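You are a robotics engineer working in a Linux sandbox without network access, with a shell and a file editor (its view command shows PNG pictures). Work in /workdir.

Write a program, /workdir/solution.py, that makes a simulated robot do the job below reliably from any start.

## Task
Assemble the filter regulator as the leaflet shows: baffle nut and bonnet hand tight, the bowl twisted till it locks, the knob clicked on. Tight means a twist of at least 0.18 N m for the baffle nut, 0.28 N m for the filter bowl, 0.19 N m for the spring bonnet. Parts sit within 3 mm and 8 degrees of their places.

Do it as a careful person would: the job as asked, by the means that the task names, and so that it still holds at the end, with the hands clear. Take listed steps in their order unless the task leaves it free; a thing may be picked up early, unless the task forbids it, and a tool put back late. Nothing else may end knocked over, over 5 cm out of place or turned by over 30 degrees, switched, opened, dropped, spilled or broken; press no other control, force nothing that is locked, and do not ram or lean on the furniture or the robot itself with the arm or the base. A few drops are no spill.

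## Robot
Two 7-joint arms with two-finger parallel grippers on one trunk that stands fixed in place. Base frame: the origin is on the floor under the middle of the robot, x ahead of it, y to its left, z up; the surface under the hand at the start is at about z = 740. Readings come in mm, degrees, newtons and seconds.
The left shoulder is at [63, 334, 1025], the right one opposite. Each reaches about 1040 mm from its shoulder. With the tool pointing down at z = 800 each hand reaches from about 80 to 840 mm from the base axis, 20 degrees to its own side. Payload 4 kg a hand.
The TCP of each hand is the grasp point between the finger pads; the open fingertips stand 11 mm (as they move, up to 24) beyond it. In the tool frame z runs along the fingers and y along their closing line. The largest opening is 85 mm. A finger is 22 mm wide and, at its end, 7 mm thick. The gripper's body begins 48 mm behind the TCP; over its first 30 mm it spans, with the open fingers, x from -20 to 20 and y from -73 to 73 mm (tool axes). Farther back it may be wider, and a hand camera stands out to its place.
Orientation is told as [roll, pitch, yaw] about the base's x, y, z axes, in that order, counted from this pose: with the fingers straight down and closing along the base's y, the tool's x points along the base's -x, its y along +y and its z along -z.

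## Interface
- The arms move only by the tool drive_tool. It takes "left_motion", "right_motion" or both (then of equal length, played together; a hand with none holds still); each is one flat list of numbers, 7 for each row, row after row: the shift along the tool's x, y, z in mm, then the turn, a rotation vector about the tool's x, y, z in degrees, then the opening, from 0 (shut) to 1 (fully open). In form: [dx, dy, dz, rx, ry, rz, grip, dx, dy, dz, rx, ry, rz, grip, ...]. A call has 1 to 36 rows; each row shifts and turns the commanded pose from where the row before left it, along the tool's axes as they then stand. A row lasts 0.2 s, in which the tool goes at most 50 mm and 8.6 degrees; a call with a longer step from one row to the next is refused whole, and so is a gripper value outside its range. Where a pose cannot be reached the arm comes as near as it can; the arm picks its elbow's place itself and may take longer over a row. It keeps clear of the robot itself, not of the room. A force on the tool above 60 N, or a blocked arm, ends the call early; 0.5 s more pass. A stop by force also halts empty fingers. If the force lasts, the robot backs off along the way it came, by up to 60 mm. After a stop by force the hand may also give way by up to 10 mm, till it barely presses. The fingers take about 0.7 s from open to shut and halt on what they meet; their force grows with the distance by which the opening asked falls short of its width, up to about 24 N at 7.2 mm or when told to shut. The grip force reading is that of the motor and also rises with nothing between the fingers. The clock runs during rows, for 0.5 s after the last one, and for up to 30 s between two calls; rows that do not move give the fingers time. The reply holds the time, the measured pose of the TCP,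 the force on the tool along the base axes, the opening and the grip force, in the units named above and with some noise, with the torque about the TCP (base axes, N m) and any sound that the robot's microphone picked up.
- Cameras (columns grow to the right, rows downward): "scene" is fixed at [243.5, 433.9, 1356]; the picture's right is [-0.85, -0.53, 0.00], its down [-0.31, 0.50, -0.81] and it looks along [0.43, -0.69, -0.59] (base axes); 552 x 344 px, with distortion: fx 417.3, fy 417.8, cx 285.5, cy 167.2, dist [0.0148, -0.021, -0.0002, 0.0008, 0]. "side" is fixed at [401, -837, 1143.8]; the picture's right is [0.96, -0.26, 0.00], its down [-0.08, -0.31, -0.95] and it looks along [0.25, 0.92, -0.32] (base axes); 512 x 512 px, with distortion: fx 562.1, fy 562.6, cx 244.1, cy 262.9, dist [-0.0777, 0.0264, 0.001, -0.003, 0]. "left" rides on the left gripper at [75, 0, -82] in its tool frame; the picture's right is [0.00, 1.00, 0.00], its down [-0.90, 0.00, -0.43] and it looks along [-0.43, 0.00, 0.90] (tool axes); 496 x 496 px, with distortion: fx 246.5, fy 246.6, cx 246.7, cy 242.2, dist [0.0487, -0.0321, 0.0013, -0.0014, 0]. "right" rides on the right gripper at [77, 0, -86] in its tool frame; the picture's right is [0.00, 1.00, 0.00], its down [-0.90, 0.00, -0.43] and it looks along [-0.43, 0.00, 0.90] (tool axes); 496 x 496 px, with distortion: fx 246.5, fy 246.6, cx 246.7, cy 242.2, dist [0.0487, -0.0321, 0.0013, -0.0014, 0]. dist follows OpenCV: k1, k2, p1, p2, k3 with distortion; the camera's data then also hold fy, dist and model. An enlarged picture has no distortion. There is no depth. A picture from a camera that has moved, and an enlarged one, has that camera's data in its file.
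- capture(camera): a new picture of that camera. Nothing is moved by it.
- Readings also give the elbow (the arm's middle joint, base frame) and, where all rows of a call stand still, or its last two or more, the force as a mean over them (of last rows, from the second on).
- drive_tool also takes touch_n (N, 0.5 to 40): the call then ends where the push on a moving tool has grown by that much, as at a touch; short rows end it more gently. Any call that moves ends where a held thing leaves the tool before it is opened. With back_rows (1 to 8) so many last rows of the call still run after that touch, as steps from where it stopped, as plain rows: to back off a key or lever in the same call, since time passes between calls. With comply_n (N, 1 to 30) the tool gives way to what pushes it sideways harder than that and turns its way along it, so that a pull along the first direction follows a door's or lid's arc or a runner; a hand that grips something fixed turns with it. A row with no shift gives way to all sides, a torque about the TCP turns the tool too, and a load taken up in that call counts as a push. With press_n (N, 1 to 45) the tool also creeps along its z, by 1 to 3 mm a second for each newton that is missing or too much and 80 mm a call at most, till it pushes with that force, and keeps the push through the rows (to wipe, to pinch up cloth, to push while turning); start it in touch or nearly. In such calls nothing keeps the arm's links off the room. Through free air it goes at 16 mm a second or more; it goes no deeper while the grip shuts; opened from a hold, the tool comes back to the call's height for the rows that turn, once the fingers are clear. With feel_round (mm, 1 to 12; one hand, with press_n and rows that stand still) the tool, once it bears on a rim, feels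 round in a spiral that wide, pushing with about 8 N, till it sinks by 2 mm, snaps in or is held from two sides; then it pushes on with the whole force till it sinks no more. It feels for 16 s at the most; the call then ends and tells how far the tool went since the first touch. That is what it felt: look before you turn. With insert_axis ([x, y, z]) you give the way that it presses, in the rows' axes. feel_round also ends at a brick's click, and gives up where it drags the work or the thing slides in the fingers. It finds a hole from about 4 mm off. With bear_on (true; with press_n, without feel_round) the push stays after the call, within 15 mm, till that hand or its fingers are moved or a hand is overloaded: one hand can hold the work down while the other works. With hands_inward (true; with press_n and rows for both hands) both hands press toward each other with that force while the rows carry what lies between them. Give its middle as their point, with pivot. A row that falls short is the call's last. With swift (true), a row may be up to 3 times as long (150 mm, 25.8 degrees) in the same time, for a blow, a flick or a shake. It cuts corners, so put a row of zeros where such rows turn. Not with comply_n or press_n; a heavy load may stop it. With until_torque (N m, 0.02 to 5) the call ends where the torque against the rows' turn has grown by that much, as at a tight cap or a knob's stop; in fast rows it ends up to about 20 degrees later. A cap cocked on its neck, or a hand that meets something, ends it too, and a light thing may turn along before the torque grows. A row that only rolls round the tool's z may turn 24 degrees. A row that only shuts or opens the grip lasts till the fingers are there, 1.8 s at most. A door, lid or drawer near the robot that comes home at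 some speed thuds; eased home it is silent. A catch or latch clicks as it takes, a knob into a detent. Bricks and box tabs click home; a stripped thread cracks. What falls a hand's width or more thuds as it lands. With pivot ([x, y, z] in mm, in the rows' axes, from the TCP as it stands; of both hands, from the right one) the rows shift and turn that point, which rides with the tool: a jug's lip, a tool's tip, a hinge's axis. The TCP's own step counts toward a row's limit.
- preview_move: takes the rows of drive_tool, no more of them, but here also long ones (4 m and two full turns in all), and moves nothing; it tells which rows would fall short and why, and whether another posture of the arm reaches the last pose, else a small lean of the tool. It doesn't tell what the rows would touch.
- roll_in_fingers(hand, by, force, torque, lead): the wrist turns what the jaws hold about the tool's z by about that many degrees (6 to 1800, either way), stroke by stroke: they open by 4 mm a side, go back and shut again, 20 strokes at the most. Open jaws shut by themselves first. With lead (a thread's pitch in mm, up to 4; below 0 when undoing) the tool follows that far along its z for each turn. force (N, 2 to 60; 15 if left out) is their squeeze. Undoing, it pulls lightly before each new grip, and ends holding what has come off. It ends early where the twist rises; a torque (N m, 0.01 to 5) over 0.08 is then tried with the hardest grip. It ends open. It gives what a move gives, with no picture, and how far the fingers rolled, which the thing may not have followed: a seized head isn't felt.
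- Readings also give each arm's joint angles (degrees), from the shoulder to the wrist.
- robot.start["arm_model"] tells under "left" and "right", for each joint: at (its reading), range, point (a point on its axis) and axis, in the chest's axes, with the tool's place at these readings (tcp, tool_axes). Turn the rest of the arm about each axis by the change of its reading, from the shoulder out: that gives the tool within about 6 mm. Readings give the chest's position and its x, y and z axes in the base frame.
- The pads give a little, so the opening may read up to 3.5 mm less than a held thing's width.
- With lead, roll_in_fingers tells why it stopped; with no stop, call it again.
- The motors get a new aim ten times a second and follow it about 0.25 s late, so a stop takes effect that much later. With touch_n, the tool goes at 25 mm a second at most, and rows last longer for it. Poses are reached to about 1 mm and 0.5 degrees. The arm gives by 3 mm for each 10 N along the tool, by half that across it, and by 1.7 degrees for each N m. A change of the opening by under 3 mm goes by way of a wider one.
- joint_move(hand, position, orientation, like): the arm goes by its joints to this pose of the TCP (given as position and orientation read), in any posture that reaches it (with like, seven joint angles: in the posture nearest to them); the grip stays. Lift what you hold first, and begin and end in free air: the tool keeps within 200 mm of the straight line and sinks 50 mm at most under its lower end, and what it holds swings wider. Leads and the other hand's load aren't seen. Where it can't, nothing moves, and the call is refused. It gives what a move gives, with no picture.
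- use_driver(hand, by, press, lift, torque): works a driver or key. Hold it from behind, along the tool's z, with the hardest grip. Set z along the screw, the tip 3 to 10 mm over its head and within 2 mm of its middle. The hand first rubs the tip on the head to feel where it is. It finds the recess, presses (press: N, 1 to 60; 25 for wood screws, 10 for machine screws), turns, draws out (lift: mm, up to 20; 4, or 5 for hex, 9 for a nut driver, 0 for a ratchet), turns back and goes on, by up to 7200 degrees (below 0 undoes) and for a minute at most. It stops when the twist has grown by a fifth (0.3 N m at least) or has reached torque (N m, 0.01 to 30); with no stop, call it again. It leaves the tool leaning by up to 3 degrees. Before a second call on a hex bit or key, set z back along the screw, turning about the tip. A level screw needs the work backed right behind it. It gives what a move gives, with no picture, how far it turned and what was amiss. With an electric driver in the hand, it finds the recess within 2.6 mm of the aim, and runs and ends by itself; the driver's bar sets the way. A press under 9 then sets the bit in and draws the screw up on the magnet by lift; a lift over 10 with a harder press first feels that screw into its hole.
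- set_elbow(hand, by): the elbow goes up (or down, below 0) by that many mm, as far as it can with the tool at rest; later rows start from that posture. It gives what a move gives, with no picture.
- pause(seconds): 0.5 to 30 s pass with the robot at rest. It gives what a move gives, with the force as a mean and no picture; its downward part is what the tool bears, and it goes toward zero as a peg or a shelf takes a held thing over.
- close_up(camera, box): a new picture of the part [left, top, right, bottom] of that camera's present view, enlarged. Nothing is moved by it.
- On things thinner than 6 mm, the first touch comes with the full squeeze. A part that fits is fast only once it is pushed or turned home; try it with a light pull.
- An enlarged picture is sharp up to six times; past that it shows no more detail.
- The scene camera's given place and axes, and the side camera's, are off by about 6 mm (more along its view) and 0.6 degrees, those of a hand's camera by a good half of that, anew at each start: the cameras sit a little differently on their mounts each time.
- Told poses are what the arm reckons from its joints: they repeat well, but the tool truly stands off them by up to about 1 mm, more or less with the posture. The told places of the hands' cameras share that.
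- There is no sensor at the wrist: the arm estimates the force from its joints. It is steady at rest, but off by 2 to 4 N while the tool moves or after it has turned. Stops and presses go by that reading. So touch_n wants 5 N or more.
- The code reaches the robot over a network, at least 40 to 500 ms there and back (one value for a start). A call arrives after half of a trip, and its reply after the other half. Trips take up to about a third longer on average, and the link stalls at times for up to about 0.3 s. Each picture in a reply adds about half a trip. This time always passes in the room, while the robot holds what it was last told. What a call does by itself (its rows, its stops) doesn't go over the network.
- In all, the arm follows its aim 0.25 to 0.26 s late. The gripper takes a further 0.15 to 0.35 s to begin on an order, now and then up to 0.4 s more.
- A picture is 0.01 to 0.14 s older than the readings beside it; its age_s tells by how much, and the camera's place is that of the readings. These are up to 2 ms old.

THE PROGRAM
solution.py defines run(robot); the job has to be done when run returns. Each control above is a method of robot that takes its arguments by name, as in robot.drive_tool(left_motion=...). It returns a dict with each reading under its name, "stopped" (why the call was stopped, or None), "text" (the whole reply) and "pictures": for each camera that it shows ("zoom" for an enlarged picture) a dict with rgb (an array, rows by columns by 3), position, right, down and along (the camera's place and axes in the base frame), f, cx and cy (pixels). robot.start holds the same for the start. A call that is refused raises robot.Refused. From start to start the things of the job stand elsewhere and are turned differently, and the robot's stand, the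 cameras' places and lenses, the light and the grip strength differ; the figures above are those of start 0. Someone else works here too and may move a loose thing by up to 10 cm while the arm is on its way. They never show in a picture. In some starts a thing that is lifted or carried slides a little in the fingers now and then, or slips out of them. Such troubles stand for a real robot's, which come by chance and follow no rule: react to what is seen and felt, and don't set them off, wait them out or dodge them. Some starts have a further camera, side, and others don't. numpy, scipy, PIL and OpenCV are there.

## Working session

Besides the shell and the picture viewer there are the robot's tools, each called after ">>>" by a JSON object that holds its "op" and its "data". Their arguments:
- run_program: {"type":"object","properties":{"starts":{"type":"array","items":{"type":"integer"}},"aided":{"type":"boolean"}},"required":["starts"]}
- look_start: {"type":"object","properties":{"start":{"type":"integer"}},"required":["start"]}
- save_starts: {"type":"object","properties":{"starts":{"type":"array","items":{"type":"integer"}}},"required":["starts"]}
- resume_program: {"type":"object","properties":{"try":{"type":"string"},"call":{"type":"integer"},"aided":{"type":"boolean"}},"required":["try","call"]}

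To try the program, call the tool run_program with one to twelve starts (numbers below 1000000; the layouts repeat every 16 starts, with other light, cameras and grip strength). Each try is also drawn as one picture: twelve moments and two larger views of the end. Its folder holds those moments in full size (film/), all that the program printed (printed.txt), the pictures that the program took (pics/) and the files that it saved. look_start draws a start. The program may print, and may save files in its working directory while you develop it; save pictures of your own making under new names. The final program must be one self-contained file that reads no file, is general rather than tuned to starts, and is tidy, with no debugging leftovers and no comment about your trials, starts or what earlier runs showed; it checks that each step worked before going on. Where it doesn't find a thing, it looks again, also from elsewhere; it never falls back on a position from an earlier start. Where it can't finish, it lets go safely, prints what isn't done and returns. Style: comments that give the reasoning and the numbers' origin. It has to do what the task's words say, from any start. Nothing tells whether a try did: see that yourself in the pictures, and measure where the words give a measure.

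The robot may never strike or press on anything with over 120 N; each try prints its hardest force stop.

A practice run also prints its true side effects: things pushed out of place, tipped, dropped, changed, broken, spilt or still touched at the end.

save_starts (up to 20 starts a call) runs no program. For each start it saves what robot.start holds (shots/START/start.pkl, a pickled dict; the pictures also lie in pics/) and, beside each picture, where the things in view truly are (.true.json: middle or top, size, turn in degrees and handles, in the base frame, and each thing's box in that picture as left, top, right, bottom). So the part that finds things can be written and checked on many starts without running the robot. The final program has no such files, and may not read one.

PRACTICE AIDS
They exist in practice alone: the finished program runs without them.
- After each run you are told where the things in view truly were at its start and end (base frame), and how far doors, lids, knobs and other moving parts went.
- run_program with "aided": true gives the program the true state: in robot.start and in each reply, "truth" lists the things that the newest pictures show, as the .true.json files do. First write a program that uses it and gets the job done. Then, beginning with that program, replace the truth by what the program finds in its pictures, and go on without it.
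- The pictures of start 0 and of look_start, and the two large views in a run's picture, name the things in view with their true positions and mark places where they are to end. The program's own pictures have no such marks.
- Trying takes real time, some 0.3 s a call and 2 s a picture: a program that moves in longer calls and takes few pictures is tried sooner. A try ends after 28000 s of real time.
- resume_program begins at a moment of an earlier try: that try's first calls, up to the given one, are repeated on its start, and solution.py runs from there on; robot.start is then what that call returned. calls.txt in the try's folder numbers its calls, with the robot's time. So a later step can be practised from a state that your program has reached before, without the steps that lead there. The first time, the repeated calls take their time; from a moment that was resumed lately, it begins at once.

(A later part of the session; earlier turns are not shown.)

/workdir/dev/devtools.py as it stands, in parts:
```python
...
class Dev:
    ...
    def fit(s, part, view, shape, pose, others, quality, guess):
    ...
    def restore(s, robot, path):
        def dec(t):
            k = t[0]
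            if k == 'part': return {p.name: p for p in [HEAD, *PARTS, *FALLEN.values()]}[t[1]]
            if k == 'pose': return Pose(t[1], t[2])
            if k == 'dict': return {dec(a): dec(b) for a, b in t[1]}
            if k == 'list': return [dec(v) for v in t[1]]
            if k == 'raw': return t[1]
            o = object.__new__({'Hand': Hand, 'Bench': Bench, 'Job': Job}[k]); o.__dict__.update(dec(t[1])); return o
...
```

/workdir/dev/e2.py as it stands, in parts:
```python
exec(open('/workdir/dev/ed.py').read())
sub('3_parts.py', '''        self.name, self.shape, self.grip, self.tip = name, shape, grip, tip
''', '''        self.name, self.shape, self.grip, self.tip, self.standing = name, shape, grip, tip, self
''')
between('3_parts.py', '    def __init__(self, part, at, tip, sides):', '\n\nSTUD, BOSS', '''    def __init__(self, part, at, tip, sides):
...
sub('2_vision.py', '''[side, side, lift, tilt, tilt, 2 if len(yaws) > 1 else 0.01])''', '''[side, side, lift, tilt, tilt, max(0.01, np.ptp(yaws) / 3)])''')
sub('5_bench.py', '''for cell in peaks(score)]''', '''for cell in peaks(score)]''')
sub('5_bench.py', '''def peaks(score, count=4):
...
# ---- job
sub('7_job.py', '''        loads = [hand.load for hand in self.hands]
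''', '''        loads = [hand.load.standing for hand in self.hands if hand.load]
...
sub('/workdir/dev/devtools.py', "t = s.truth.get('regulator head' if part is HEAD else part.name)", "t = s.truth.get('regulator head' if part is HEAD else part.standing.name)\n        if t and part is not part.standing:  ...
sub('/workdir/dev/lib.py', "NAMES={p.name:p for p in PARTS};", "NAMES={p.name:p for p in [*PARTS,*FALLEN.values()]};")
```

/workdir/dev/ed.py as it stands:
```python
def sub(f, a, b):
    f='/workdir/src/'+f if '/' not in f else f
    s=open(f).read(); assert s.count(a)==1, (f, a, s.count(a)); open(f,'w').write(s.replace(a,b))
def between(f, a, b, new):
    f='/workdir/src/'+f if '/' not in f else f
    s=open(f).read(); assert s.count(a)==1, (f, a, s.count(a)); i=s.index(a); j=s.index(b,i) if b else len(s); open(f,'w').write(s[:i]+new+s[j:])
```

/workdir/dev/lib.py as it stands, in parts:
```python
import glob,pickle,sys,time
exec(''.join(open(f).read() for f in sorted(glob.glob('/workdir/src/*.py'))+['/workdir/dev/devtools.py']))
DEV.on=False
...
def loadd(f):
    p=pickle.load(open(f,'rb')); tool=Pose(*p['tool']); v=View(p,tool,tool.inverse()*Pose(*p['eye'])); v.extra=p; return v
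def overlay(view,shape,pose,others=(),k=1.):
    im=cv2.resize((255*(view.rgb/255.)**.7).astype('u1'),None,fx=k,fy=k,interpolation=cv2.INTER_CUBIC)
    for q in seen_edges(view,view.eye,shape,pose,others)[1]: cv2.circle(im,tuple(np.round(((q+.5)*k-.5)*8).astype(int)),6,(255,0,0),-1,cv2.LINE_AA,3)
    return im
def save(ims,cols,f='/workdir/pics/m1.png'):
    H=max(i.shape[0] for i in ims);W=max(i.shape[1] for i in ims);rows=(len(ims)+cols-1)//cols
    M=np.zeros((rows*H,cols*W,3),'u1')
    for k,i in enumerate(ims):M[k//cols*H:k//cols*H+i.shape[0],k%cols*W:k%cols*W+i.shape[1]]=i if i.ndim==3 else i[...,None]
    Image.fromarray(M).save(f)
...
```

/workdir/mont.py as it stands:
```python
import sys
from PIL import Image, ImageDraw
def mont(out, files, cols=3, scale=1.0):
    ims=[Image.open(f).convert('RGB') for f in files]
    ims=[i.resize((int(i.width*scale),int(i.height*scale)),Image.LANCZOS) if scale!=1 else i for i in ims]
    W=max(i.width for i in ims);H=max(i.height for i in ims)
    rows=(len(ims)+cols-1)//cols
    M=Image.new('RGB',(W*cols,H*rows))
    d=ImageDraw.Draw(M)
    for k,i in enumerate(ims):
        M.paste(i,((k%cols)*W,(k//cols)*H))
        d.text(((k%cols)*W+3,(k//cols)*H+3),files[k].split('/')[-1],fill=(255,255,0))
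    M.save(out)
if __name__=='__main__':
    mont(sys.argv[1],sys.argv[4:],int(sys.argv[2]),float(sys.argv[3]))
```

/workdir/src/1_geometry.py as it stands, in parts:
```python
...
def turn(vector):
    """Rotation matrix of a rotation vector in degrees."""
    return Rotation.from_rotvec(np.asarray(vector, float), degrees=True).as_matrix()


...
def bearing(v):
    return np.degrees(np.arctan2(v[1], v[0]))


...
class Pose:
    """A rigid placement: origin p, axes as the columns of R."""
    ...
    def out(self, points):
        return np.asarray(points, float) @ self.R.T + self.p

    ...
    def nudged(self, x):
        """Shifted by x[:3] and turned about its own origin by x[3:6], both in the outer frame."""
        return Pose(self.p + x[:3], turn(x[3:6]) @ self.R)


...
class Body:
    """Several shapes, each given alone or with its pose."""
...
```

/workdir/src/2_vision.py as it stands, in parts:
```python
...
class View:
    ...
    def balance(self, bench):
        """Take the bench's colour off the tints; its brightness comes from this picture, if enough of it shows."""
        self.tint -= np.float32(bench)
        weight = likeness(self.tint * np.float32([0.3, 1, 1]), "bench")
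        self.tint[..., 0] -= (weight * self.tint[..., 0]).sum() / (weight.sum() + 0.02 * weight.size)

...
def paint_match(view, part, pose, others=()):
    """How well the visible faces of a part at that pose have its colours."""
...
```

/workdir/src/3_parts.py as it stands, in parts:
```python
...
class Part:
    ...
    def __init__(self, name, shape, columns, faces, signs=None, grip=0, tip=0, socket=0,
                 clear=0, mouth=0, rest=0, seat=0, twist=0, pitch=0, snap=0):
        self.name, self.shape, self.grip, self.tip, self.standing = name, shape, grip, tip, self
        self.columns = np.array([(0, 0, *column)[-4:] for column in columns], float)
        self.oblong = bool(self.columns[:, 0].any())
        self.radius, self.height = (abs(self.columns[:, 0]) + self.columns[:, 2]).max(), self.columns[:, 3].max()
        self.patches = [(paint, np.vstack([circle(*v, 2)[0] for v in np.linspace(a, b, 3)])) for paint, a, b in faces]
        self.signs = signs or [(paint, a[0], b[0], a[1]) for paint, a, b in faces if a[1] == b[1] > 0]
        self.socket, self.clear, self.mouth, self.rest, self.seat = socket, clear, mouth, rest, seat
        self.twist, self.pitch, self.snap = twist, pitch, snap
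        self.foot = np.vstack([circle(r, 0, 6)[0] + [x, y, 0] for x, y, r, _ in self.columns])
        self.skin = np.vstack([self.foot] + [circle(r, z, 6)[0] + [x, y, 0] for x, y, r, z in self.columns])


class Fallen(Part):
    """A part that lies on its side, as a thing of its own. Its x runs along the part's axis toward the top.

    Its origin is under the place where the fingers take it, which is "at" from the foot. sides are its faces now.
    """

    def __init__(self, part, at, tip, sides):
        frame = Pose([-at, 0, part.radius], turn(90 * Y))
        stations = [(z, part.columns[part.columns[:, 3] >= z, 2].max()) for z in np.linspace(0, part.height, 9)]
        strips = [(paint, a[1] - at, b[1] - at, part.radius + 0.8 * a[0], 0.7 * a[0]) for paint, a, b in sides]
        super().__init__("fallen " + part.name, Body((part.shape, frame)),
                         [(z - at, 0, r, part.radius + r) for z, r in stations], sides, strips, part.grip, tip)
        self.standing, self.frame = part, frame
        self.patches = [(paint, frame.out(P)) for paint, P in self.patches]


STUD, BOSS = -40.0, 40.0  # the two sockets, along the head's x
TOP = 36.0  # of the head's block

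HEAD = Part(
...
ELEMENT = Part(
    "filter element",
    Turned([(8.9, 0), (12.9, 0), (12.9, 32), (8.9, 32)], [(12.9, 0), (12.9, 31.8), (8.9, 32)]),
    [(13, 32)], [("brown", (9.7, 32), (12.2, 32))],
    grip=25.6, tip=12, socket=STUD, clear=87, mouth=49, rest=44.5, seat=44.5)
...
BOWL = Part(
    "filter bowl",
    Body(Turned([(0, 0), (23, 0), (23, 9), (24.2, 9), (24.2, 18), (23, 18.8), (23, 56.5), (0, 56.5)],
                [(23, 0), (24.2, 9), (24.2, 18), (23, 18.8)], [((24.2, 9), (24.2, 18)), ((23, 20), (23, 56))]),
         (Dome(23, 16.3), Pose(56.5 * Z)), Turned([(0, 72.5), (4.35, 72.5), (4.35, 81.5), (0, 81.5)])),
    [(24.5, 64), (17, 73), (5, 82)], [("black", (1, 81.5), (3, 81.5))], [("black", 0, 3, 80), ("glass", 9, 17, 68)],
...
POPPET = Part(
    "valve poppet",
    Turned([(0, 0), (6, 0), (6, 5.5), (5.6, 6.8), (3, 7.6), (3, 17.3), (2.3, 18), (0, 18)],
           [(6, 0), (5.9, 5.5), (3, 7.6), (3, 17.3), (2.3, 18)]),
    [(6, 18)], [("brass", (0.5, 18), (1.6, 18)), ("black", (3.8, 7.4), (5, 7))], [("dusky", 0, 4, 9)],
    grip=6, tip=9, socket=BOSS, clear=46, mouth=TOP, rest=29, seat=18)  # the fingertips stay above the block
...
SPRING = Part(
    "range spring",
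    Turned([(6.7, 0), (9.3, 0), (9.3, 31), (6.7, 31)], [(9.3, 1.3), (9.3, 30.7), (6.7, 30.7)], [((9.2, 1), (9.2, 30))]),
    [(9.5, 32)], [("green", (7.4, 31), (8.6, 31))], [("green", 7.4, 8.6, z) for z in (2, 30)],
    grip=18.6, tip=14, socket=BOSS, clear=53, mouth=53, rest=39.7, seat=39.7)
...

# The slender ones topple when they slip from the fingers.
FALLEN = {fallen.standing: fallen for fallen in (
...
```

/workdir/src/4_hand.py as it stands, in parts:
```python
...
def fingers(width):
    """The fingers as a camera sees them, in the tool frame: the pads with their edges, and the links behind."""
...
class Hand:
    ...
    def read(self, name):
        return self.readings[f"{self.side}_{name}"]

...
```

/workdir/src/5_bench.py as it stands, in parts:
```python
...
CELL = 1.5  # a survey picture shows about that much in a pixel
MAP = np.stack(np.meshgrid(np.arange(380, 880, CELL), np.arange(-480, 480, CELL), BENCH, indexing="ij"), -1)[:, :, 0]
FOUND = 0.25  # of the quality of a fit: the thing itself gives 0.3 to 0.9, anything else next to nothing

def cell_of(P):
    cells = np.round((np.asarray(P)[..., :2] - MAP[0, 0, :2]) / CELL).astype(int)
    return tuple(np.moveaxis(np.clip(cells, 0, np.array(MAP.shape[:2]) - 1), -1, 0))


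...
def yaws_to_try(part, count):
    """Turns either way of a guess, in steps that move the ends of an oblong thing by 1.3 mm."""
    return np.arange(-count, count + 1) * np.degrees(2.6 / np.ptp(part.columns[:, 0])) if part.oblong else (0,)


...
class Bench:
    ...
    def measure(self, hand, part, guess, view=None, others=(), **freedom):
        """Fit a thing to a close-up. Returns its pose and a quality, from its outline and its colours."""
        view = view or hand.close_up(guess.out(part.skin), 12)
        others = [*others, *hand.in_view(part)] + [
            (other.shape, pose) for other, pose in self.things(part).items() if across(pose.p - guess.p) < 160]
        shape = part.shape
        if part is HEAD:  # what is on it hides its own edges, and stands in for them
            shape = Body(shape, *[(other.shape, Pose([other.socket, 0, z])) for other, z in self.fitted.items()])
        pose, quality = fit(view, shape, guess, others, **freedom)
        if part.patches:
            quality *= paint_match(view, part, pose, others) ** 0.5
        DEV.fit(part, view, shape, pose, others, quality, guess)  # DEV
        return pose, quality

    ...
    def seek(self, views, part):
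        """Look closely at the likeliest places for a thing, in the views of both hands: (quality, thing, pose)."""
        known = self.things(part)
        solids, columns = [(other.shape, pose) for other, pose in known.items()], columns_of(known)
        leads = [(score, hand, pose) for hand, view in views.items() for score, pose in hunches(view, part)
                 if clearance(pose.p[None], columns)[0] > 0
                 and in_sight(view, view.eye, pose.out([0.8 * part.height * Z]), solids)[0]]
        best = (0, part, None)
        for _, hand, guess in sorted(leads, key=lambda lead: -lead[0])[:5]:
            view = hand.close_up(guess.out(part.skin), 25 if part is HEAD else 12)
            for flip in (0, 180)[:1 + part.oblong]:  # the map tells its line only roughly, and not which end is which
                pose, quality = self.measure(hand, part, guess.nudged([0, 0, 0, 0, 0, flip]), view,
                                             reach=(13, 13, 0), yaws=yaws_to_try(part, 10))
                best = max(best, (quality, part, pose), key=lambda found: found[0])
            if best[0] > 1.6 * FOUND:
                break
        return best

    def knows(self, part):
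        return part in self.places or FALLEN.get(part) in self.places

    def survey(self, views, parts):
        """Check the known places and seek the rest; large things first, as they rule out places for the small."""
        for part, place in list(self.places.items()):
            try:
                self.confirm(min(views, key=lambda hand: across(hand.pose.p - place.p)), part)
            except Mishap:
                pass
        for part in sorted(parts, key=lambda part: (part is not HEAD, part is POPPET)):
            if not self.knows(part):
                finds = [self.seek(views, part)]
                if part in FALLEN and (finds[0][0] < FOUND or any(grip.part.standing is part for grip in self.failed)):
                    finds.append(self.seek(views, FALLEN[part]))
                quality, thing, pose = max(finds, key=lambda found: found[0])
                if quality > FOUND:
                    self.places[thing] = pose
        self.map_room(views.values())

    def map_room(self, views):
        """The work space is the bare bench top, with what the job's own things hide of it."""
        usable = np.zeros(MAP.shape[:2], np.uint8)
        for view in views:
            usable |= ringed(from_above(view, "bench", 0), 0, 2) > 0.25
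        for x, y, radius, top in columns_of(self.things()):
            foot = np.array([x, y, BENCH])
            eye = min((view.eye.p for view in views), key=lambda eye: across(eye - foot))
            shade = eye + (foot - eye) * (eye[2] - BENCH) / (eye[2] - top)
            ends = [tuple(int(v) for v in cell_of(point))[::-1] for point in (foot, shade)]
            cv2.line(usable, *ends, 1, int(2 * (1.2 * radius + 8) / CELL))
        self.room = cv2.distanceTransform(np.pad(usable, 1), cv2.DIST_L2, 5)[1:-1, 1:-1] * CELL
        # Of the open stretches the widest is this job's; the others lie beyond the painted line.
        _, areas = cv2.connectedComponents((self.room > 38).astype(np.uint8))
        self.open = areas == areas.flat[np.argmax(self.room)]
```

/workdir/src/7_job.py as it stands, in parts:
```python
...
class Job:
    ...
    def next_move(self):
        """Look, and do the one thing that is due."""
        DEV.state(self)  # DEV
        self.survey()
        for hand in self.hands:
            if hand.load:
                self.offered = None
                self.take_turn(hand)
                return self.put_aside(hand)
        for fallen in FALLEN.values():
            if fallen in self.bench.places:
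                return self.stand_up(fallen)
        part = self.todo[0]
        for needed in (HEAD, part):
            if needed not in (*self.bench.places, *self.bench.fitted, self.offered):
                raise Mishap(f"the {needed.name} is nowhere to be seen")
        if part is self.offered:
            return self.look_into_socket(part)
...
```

```bash
cd /workdir; grep -E "fallen|MISH|shift|joint_move" runs/029_start14/calls.log | head -75 | cut -c1-165
```

```text
   # fit 11 fallen filter element [588.9, 66.6, 0.0] d [0.4, -2.4, 0.0] q 0.61 | true-fit [-0.2, 0.3, -0.0] TILT 90 heading -30
   # fit 12 fallen filter element [585.3, 68.8, 0.0] d [-3.2, -0.2, 0.0] q 0.62 | true-fit [-0.0, 0.3, -0.0] TILT 90 heading 150
   # fit 18 fallen filter bowl [618.4, 203.1, -0.0] d [1.4, 2.1, -0.0] q 0.23 | true-fit [2.1, -1.2, -1.5] TILT 92 heading 120
   # fit 19 fallen filter bowl [627.0, 206.7, 0.0] d [10.0, 5.7, 0.0] q 0.1 | true-fit [-5.8, -6.6, -1.5] TILT 92 heading -78
   # fit 20 fallen filter bowl [654.9, 463.5, 0.0] d [12.4, 4.5, 0.0] q 0.15 | true-fit [-34.1, -261.6, -1.5] TILT 92 heading 102
   # fit 21 fallen filter bowl [651.4, 461.0, 0.0] d [8.9, 2.0, 0.0] q 0.14 | true-fit [-30.2, -261.0, -1.5] TILT 92 heading -75
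   # fit 22 fallen filter bowl [717.1, 465.3, -0.0] d [-10.9, -4.2, -0.0] q 0.15 | true-fit [-96.0, -263.3, -1.5] TILT 92 heading 84
   # fit 23 fallen filter bowl [716.6, 459.4, 0.0] d [-11.4, -10.1, 0.0] q 0.08 | true-fit [-95.7, -259.4, -1.5] TILT 92 heading -95
   # fit 24 fallen filter bowl [691.3, 452.6, 0.0] d [-3.7, 13.1, 0.0] q 0.09 | true-fit [-69.3, -251.6, -1.5] TILT 92 heading -1
   # fit 25 fallen filter bowl [688.8, 452.0, -0.0] d [-6.2, 12.5, -0.0] q 0.1 | true-fit [-68.8, -251.0, -1.5] TILT 92 heading 180
   # fit 26 fallen filter bowl [824.9, 369.1, 0.0] d [8.4, -1.4, 0.0] q 0.1 | true-fit [-203.9, -169.1, -1.5] TILT 92 heading -90
   # fit 27 fallen filter bowl [806.8, 363.4, 0.0] d [-9.7, -7.1, 0.0] q 0.07 | true-fit [-185.8, -161.4, -1.5] TILT 92 heading 89
   # fit 30 fallen range spring [489.8, 4.9, -0.0] d [-1.2, -2.6, -0.0] q 0.22 | true-fit [-0.8, 0.2, 0.5] TILT 90 heading 4
   # fit 31 fallen range spring [485.4, 5.0, 0.0] d [-5.6, -2.5, 0.0] q 0.21 | true-fit [-0.4, -0.3, 0.5] TILT 90 heading -171
   # fit 32 fallen range spring [490.0, 5.1, -0.0] d [-1.0, 5.1, -0.0] q 0.26 | true-fit [-1.0, 0.1, 0.5] TILT 90 heading 5
   # fit 33 fallen range spring [483.6, 4.6, -0.0] d [-7.4, 4.6, -0.0] q 0.25 | true-fit [1.4, 0.2, 0.5] TILT 90 heading -176
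   # fit 34 fallen range spring [646.9, -489.7, 0.0] d [4.4, -9.7, 0.0] q 0.17 | true-fit [-158.0, 495.3, 0.5] TILT 90 heading 18
   # fit 35 fallen range spring [643.0, -490.6, -0.0] d [0.5, -10.6, -0.0] q 0.14 | true-fit [-157.9, 495.0, 0.5] TILT 90 heading -162
   # fit 36 fallen range spring [801.7, -287.0, 0.0] d [1.7, 8.5, 0.0] q 0.03 | true-fit [-316.7, 292.0, 0.5] TILT 90 heading 180
   # fit 37 fallen range spring [807.7, -301.1, 0.0] d [7.7, -5.6, 0.0] q 0.06 | true-fit [-318.7, 306.1, 0.5] TILT 90 heading 0
   # fit 43 fallen valve poppet [601.9, -148.9, -0.0] d [-0.1, -9.4, -0.0] q 0.16 | true-fit [-1.7, 3.0, -1.0] TILT 106 heading -83
   # fit 44 fallen valve poppet [600.2, -137.9, 0.0] d [-1.8, 1.6, 0.0] q 0.13 | true-fit [-0.8, -4.2, -1.0] TILT 106 heading 110
   # fit 45 fallen valve poppet [625.1, 173.1, -0.0] d [-5.4, -0.9, -0.0] q 0.14 | true-fit [-23.6, -315.8, -1.0] TILT 106 heading 39
   # fit 46 fallen valve poppet [621.3, 168.3, -0.0] d [-9.2, -5.7, -0.0] q 0.16 | true-fit [-23.1, -313.2, -1.0] TILT 106 heading -152
   # fit 47 fallen valve poppet [807.1, 328.1, 0.0] d [-6.4, 7.1, 0.0] q 0.13 | true-fit [-207.3, -470.1, -1.0] TILT 106 heading 95
   # fit 48 fallen valve poppet [819.1, 325.3, 0.0] d [5.6, 4.3, 0.0] q 0.17 | true-fit [-217.3, -468.3, -1.0] TILT 106 heading 29
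   # fit 49 fallen valve poppet [600.5, -148.3, 0.0] d [-0.0, -1.3, 0.0] q 0.15 | true-fit [-0.4, 2.3, -1.0] TILT 106 heading -88
   # fit 50 fallen valve poppet [597.6, -142.4, -0.0] d [-2.9, 4.6, -0.0] q 0.12 | true-fit [1.0, -0.1, -1.0] TILT 106 heading 133
   # fit 51 fallen valve poppet [827.4, 335.8, 0.0] d [1.9, -7.7, 0.0] q 0.09 | true-fit [-225.5, -479.2, -1.0] TILT 106 heading 17
   # fit 52 fallen valve poppet [822.9, 342.1, -0.0] d [-2.6, -1.4, -0.0] q 0.1 | true-fit [-223.7, -484.3, -1.0] TILT 106 heading 114
   # fit 58 fallen filter element [585.6, 68.8, 0.0] d [0.3, 0.0, -0.0] q 0.59 | true-fit [-0.4, 0.2, -0.0] TILT 90 heading 150
   # fit 59 fallen range spring [489.8, 5.9, -0.0] d [-0.1, 0.8, -0.0] q 0.23 | true-fit [-0.9, -0.7, 0.5] TILT 90 heading 6
   # fit 65 fallen filter bowl [618.4, 203.5, -0.0] d [1.4, 2.5, -0.0] q 0.34 | true-fit [2.1, -1.7, -1.5] TILT 92 heading 120
   # fit 66 fallen filter bowl [618.5, 204.0, 0.0] d [1.5, 3.0, 0.0] q 0.11 | true-fit [2.9, -3.9, -1.5] TILT 92 heading -63
   # fit 67 fallen filter bowl [646.8, 466.0, -0.0] d [8.8, 4.0, -0.0] q 0.13 | true-fit [-26.0, -264.1, -1.5] TILT 92 heading 102
   # fit 68 fallen filter bowl [650.2, 463.6, -0.0] d [12.2, 1.6, -0.0] q 0.12 | true-fit [-28.6, -263.4, -1.5] TILT 92 heading -56
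   # fit 69 fallen filter bowl [712.2, 459.8, -0.0] d [3.7, -5.2, -0.0] q 0.1 | true-fit [-92.0, -259.4, -1.5] TILT 92 heading -142
   # fit 70 fallen filter bowl [707.2, 464.3, 0.0] d [-1.3, -0.7, 0.0] q 0.09 | true-fit [-85.6, -262.5, -1.5] TILT 92 heading 53
   # fit 71 fallen filter bowl [737.1, -78.6, 0.0] d [12.1, -3.6, 0.0] q 0.08 | true-fit [-115.8, 280.6, -1.5] TILT 92 heading 73
   # fit 72 fallen filter bowl [718.1, -61.4, 0.0] d [-6.9, 13.6, 0.0] q 0.06 | true-fit [-97.3, 261.4, -1.5] TILT 92 heading -101
   # fit 73 fallen filter bowl [740.1, 486.7, -0.0] d [4.6, 8.2, -0.0] q 0.05 | true-fit [-119.4, -286.6, -1.5] TILT 92 heading -108
   # fit 74 fallen filter bowl [737.2, 472.7, -0.0] d [1.7, -5.8, -0.0] q 0.07 | true-fit [-116.3, -270.7, -1.5] TILT 92 heading 99
   # fit 77 fallen range spring [489.5, 6.3, -0.0] d [0.0, -4.2, -0.0] q 0.18 | true-fit [-0.6, -1.0, 0.5] TILT 90 heading 8
   # fit 78 fallen range spring [486.0, 5.7, -0.0] d [-3.5, -4.8, -0.0] q 0.24 | true-fit [-1.0, -0.9, 0.5] TILT 90 heading -174
   # fit 79 fallen range spring [486.8, 3.1, -0.0] d [-2.7, 3.1, -0.0] q 0.18 | true-fit [2.2, 2.1, 0.5] TILT 90 heading 4
   # fit 80 fallen range spring [484.2, 2.2, 0.0] d [-5.3, 2.2, 0.0] q 0.19 | true-fit [0.9, 2.3, 0.5] TILT 90 heading -166
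   # fit 86 fallen valve poppet [738.4, 441.9, 0.0] d [-4.6, 5.4, 0.0] q 0.17 | true-fit [-139.5, -584.2, -1.0] TILT 106 heading 125
   # fit 87 fallen valve poppet [736.8, 435.8, -0.0] d [-6.2, -0.7, -0.0] q 0.2 | true-fit [-135.6, -581.5, -1.0] TILT 106 heading -55
   # fit 88 fallen valve poppet [730.6, -92.4, 0.0] d [-6.4, -3.9, 0.0] q 0.16 | true-fit [-129.4, -53.2, -1.0] TILT 106 heading -56
   # fit 89 fallen valve poppet [731.8, -86.7, 0.0] d [-5.2, 1.8, 0.0] q 0.15 | true-fit [-132.9, -55.6, -1.0] TILT 106 heading 124
   # fit 90 fallen valve poppet [447.1, 471.8, -0.0] d [-3.4, -5.2, -0.0] q 0.32 | true-fit [150.9, -615.8, -1.0] TILT 106 heading -180
   # fit 91 fallen valve poppet [447.1, 471.8, -0.0] d [-3.4, -5.2, -0.0] q 0.32 | true-fit [150.9, -615.8, -1.0] TILT 106 heading -180
   # fit 92 fallen valve poppet [741.4, 82.0, 0.0] d [-1.6, -0.5, 0.0] q 0.17 | true-fit [-142.5, -227.6, -1.0] TILT 106 heading -124
   # fit 93 fallen valve poppet [740.6, 87.3, 0.0] d [-2.4, 4.8, 0.0] q 0.31 | true-fit [-139.5, -229.6, -1.0] TILT 106 heading 56
   # fit 94 fallen valve poppet [763.2, -48.3, 0.0] d [6.7, -12.3, 0.0] q 0.08 | true-fit [-162.1, -97.3, -1.0] TILT 106 heading -57
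   # fit 95 fallen valve poppet [756.2, -48.3, 0.0] d [-0.3, -12.3, 0.0] q 0.12 | true-fit [-157.3, -94.1, -1.0] TILT 106 heading 124
   # fit 101 fallen filter element [585.8, 68.4, 0.0] d [0.1, -0.4, 0.0] q 0.53 | true-fit [-0.5, 0.6, -0.0] TILT 90 heading 150
   # fit 102 fallen filter bowl [619.2, 203.2, -0.0] d [0.8, -0.3, -0.0] q 0.36 | true-fit [1.3, -1.4, -1.5] TILT 92 heading 119
   # fit 103 fallen valve poppet [447.1, 471.8, -0.0] d [0.0, 0.0, 0.0] q 0.0 | true-fit [151.2, -614.7, -1.0] TILT 106 heading 147
   # fit 109 fallen valve poppet [599.0, -141.9, 0.0] d [-3.0, -0.9, 0.0] q 0.12 | true-fit [0.1, -0.3, -1.0] TILT 106 heading 119
   # fit 110 fallen valve poppet [600.2, -147.8, -0.0] d [-1.8, -6.8, -0.0] q 0.24 | true-fit [-0.0, 1.8, -1.0] TILT 106 heading -86
   # fit 111 fallen valve poppet [818.5, 351.6, -0.0] d [6.5, -0.9, -0.0] q 0.18 | true-fit [-219.8, -494.0, -1.0] TILT 106 heading 128
   # fit 112 fallen valve poppet [823.8, 347.9, -0.0] d [11.8, -4.6, -0.0] q 0.13 | true-fit [-221.8, -492.1, -1.0] TILT 106 heading -7
   # fit 113 fallen valve poppet [537.9, 348.9, -0.0] d [0.4, -3.6, -0.0] q 0.05 | true-fit [63.7, -491.8, -1.0] TILT 106 heading 36
   # fit 114 fallen valve poppet [540.1, 349.4, -0.0] d [2.6, -3.1, -0.0] q 0.06 | true-fit [61.7, -494.3, -1.0] TILT 106 heading -27
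   # fit 115 fallen valve poppet [816.0, 470.6, 0.0] d [5.5, 13.1, 0.0] q 0.13 | true-fit [-217.3, -613.0, -1.0] TILT 106 heading 131
   # fit 116 fallen valve poppet [813.9, 465.2, 0.0] d [3.4, 7.7, 0.0] q 0.18 | true-fit [-214.5, -611.1, -1.0] TILT 106 heading -108
   # fit 117 fallen valve poppet [538.6, 402.2, 0.0] d [-3.4, 3.2, 0.0] q 0.08 | true-fit [59.8, -545.0, -1.0] TILT 106 heading 146
   # fit 118 fallen valve poppet [543.5, 398.1, -0.0] d [1.5, -0.9, -0.0] q 0.07 | true-fit [58.0, -543.4, -1.0] TILT 106 heading -41
   # fit 124 fallen filter element [585.0, 69.3, 0.0] d [-0.8, 0.9, -0.0] q 0.64 | true-fit [0.3, -0.3, -0.0] TILT 90 heading 150
   # fit 125 fallen filter bowl [616.8, 202.8, -0.0] d [-2.4, -0.4, 0.0] q 0.23 | true-fit [3.7, -1.0, -1.5] TILT 92 heading 119
   # fit 131 fallen filter bowl [616.2, 202.8, 0.0] d [0.7, 1.8, 0.0] q 0.21 | true-fit [4.3, -1.0, -1.5] TILT 92 heading 121
   # fit 132 fallen filter bowl [623.8, 206.3, 0.0] d [8.3, 5.3, 0.0] q 0.09 | true-fit [-2.5, -6.2, -1.5] TILT 92 heading -72
   # fit 133 fallen filter bowl [711.9, 271.2, -0.0] d [12.4, -13.8, -0.0] q 0.02 | true-fit [-90.7, -69.3, -1.5] TILT 92 heading 76
   # fit 134 fallen filter bowl [713.5, 283.3, -0.0] d [14.0, -1.7, -0.0] q 0.08 | true-fit [-93.1, -83.0, -1.5] TILT 92 heading -133
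```

```bash
cd /workdir; D=runs/029_start14; grep -n -B1 "MISHAP" $D/calls.log | head -4 | cut -c1-160; grep -A12 "shift steep fallen range" $D/calls.log | grep fit | cut -c1-160;  python3 mont.py pics/m1.png 4 0.8 $D/f065.jpg $D/f102.jpg $D/f032.jpg $D/f078.jpg $D/f043.jpg $D/f110.jpg $D/f090.jpg $D/f093.jpg
```

```text
535-   # fit 465 fallen filter bowl [621.9, 203.0, -0.0] d [3.3, -0.7, -0.0] q 0.15 | true-fit [-1.4, -1.1, -1.5] TILT 92 heading 119
536:   # MISHAP the fallen filter bowl is not where it was
--
623-   # fit 541 fallen filter bowl [621.6, 203.1, -0.0] d [3.3, -0.7, -0.0] q 0.16 | true-fit [-1.1, -1.2, -1.5] TILT 92 heading 119
   # fit 389 fallen range spring [485.0, 4.3, -0.0] d [-0.2, -0.3, 0.0] q 0.26 | true-fit [0.0, 0.5, 0.5] TILT 90 heading -175
```

View /workdir/pics/m1.png

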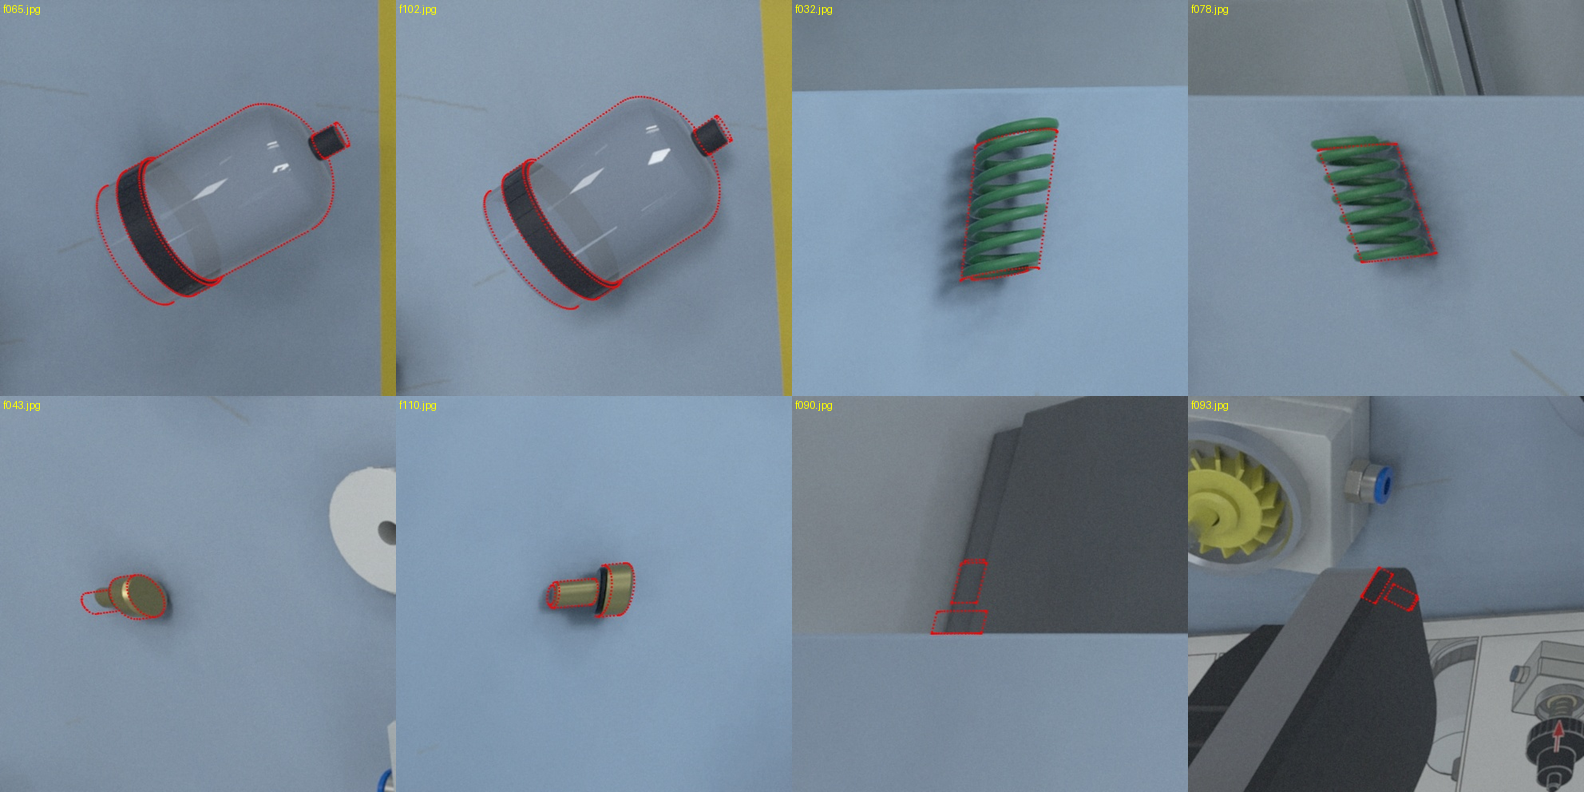

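```bash
cd /workdir; cat > dev/q.py <<'E'
import re,glob,sys,numpy as np,collections
T=collections.defaultdict(list);F=collections.defaultdict(list)
for d in sys.argv[1:]:
    L=open(d+'/calls.log').read().split('\n')
    rows=[]
    for l in L:
        m=re.match(r'\s+# fit (\d+) (.*?) \[(.*?)\] d .* q ([\d.]+) \| true-fit \[(.*?)\]',l)
        rows.append(m and (m[2],float(m[3].split(',')[2]),float(m[4]),np.array(m[5].split(','),float),d[5:]+':'+m[1]))
    for i,r in enumerate(rows):
        if not r: continue
        name,z,q,e,tag=r
        near=[o for o in rows[max(0,i-1):i+2] if o and o[0]==name and np.hypot(*o[3][:2])<12]
        if np.hypot(*e[:2])<4 and abs(e[2])<3:
            if q>=max(o[2] for o in near): T[name+(' up' if z>10 else '')].append((q,tag))
        elif np.hypot(*e[:2])>14: F[name].append((q,tag))
for k in sorted(T):
    a=sorted(T[k]); f=sorted(F.get(k,[]))[::-1]
    print(f'{k:24s} n{len(a):4d} true',[x[0] for x in a[:4]],a[0][1],'p5',a[len(a)//20][0],'med',a[len(a)//2][0],'| false',len(f),[x[0] for x in f[:4]],f[0][1] if f else '')
E
python3 dev/q.py runs/019* runs/020*
```

```text
baffle nut               n 114 true [0.36, 0.37, 0.39, 0.4] 020_start9:40 p5 0.46 med 0.64 | false 0 [] 
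baffle nut up            n  79 true [0.31, 0.4, 0.45, 0.47] 020_start15:81 p5 0.47 med 0.6 | false 0 [] 
diaphragm                n 291 true [0.45, 0.46, 0.46, 0.48] 019_start2:24 p5 0.52 med 0.68 | false 1 [0.02] 020_start15:142
diaphragm up             n  40 true [0.45, 0.5, 0.51, 0.51] 020_start7:154 p5 0.51 med 0.57 | false 0 [] 
filter bowl              n 181 true [0.32, 0.33, 0.35, 0.36] 019_start2:6 p5 0.39 med 0.48 | false 11 [0.21, 0.16, 0.1, 0.07] 019_start2:9
filter bowl up           n  98 true [0.32, 0.35, 0.37, 0.37] 020_start10:130 p5 0.37 med 0.49 | false 0 [] 
filter element           n  99 true [0.48, 0.52, 0.61, 0.64] 020_start16:16 p5 0.65 med 0.83 | false 1 [0.0] 019_start2:52
filter element up        n  62 true [0.43, 0.43, 0.51, 0.51] 019_start7:54 p5 0.51 med 0.63 | false 0 [] 
head                     n1012 true [0.29, 0.3, 0.3, 0.3] 020_start7:233 p5 0.47 med 0.66 | false 0 [] 
range spring             n 304 true [0.31, 0.33, 0.35, 0.36] 020_start12:151 p5 0.42 med 0.59 | false 0 [] 
range spring up          n  29 true [0.35, 0.36, 0.37, 0.38] 020_start15:201 p5 0.36 med 0.48 | false 0 [] 
setting knob             n 386 true [0.33, 0.34, 0.34, 0.36] 020_start14:25 p5 0.5 med 0.71 | false 0 [] 
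setting knob up          n  29 true [0.63, 0.63, 0.64, 0.67] 019_start5:186 p5 0.63 med 0.72 | false 0 [] 
spring bonnet            n 322 true [0.37, 0.38, 0.39, 0.4] 019_start5:12 p5 0.43 med 0.56 | false 4 [0.07, 0.07, 0.07, 0.05] 020_start7:13
spring bonnet up         n 109 true [0.19, 0.2, 0.2, 0.2] 020_start7:308 p5 0.21 med 0.46 | false 0 [] 
swirl ring               n  81 true [0.7, 0.71, 0.71, 0.71] 020_start10:3 p5 0.72 med 0.81 | false 1 [0.0] 020_start12:34
swirl ring up            n  44 true [0.62, 0.64, 0.64, 0.65] 020_start10:47 p5 0.64 med 0.74 | false 0 [] 
valve poppet             n 222 true [0.25, 0.26, 0.26, 0.27] 020_start10:88 p5 0.33 med 0.39 | false 192 [0.17, 0.17, 0.16, 0.15] 020_start16:381
valve poppet up          n  33 true [0.36, 0.36, 0.37, 0.37] 020_start11:150 p5 0.36 med 0.46 | false 0 [] 
```

```bash
cd /workdir; cat > dev/e3.py <<'E'
exec(open('/workdir/dev/ed.py').read())
between('3_parts.py', 'class Fallen', '\n\nSTUD, BOSS', '''class Fallen(Part):
    """A part that lies on its side, as a thing of its own. Its x runs along the part's axis toward the top.

    Its origin is under the place where the fingers take it: at that far from the foot, where the axis is at
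    that height and dips by slope. sides are the painted bands that show now.
    """

    def __init__(self, part, at, height, slope, tip, sides, faint=1.0):
        frame = Pose(height * Z, turn((90 + slope) * Y)) * Pose(-at * Z)
        stations = [(z, part.columns[part.columns[:, 3] >= z, 2].max()) for z in np.linspace(0, part.height, 9)]
        strips = [("dusky" if paint == "brass" else paint, a[1] - at, b[1] - at, height + 0.8 * a[0], 0.7 * a[0])
                  for paint, a, b in sides]  # from afar, so small a piece of brass blends with its shadow
        super().__init__("fallen " + part.name, Body((part.shape, frame)),
                         [(z - at, 0, r, height + r) for z, r in stations], sides, strips, part.grip, tip)
        self.standing, self.faint, self.frame = part, faint, Pose(frame.p, turn(90 * Y))
        self.patches = [(paint, frame.out(P)) for paint, P in self.patches]
''')
between('3_parts.py', '# The slender ones', None, '''# The slender ones may topple when they slip from the fingers. The poppet rests on its foot's rim, or on its stem too.
POPPET_SIDES = [("brass", (6, 1), (6, 4.5)), ("brass", (3, 9), (3, 17))]
FALLEN = [
    Fallen(ELEMENT, 18, 12.9, 0, 4, [("brown", (12.9, 2), (12.9, 30))]),
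    Fallen(BOWL, 42, 23.2, 2, 14, [("black", (24.2, 10), (24.2, 17)), ("glass", (23, 25), (23, 55)),
                                   ("black", (4.35, 74), (4.35, 80))], faint=0.7),
    Fallen(POPPET, 11, 6, 0, 1, POPPET_SIDES), Fallen(POPPET, 11, 4.4, 16, 1, POPPET_SIDES),
    Fallen(SPRING, 18, 9.6, 0, 2, [("green", (9.3, 2), (9.3, 29))], faint=0.5)]


''')
sub('3_parts.py', '''        self.name, self.shape, self.grip, self.tip, self.standing = name, shape, grip, tip, self
''', '''        self.name, self.shape, self.grip, self.tip = name, shape, grip, tip
        self.standing, self.faint = self, 1.0
''')
sub('5_bench.py', 'quality *= paint_match(view, part, pose, others) ** 0.5', 'quality *= paint_match(view, part, pose, others) ** 0.5 / part.faint')
sub('5_bench.py', 'return part in self.places or FALLEN.get(part) in self.places', 'return any(thing.standing is part for thing in self.places)')
sub('5_bench.py', '''                if part in FALLEN and (finds[0][0] < FOUND or any(grip.part.standing is part for grip in self.failed)):
                    finds.append(self.seek(views, FALLEN[part]))
''', '''                doubt = finds[0][0] < FOUND or any(grip.part.standing is part for grip in self.failed)
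                if doubt and self.open is not None:
                    finds += [self.seek(views, fallen) for fallen in FALLEN if fallen.standing is part]
''')
sub('5_bench.py', '''        best = (0, part, None)
''', '''        if part is not part.standing:  # nothing that lies beyond the work space is taken for one of ours
            beyond = cv2.distanceTransform(np.uint8(~self.open), cv2.DIST_L2, 5) * CELL - OPEN
            leads = [lead for lead in leads if beyond[cell_of(lead[2].p)] < 20]
        best = (0, part, None)
''')
sub('5_bench.py', '(self.room > 38)', '(self.room > OPEN)')
sub('5_bench.py', '''FOUND = 0.25''', '''OPEN = 38  # the room round a spot where a part can be put down and taken again
FOUND = 0.25''')
sub('7_job.py', 'for fallen in FALLEN.values():', 'for fallen in FALLEN:')
sub('/workdir/dev/devtools.py', "*FALLEN.values()", "*FALLEN")
sub('/workdir/dev/lib.py', "*FALLEN.values()", "*FALLEN")
E
python3 dev/e3.py; cat > dev/t1.py <<'E'
exec(open('/workdir/dev/lib.py').read())
ims=[]
def go(d,k,things):
    v=loadd(f'runs/{d}/f{k:03d}.pkl'); v.balance(np.median(v.tint.reshape(-1,3),0)); g=Pose(*v.extra['guess'])
    for part in things:
        R=[]
        for flip in (0,180):
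            pose,q=fit(v,part.shape,g.nudged([0,0,0,0,0,flip]),reach=(13,13,0),yaws=yaws_to_try(part,10)); pm=paint_match(v,part,pose); R.append((q*pm**.5,q,pm,pose))
        Q,q,pm,pose=max(R,key=lambda r:r[0]); print(d,k,part.name,np.round([Q,q,pm,min(r[0] for r in R)],2),pose.p,round(bearing(pose.R[:,0])))
        ims.append(overlay(v,part.shape,pose,k=.6))
for k in (43,49,110,90,93): go('029_start14',k,FALLEN[2:4])
for k in (148,158): go('020_start16',k,FALLEN[2:4])
for k in (65,125,465): go('029_start14',k,FALLEN[1:2])
save(ims,6)
E
python3 dev/t1.py
```

```text
029_start14 43 fallen valve poppet [0.15 0.34 0.21 0.1 ] [ 601.93 -148.93  740.  ] -83
029_start14 43 fallen valve poppet [0.28 0.59 0.22 0.1 ] [ 601.23 -147.75  740.  ] -86
029_start14 49 fallen valve poppet [0.18 0.3  0.37 0.15] [ 600.49 -148.32  740.  ] -88
029_start14 49 fallen valve poppet [0.21 0.35 0.37 0.17] [ 600.48 -146.87  740.  ] -88
029_start14 110 fallen valve poppet [0.32 0.46 0.48 0.16] [ 600.16 -147.8   740.  ] -86
029_start14 110 fallen valve poppet [0.3  0.47 0.42 0.23] [ 600.15 -147.07  740.  ] -86
029_start14 90 fallen valve poppet [0.   0.52 0.   0.  ] [447.09 471.77 740.  ] -180
029_start14 90 fallen valve poppet [0.   0.29 0.   0.  ] [445.84 472.92 740.  ] 174
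029_start14 93 fallen valve poppet [0.   0.44 0.   0.  ] [740.6   87.27 740.  ] 56
029_start14 93 fallen valve poppet [0.   0.22 0.   0.  ] [738.91  80.94 740.  ] -63
020_start16 148 fallen valve poppet [0.28 0.45 0.37 0.15] [660.18 -84.34 740.  ] -21
020_start16 148 fallen valve poppet [0.34 0.58 0.34 0.17] [660.25 -83.8  740.  ] -16
020_start16 158 fallen valve poppet [0.28 0.49 0.33 0.13] [659.71 -84.29 740.  ] -20
020_start16 158 fallen valve poppet [0.31 0.56 0.3  0.22] [660.23 -83.56 740.  ] -11
029_start14 65 fallen filter bowl [0.4  0.51 0.63 0.12] [619.22 202.88 740.  ] 120
029_start14 125 fallen filter bowl [0.29 0.39 0.56 0.11] [618.65 202.99 739.99] 120
029_start14 465 fallen filter bowl [0.19 0.32 0.34 0.06] [621.95 202.46 740.  ] 119
```

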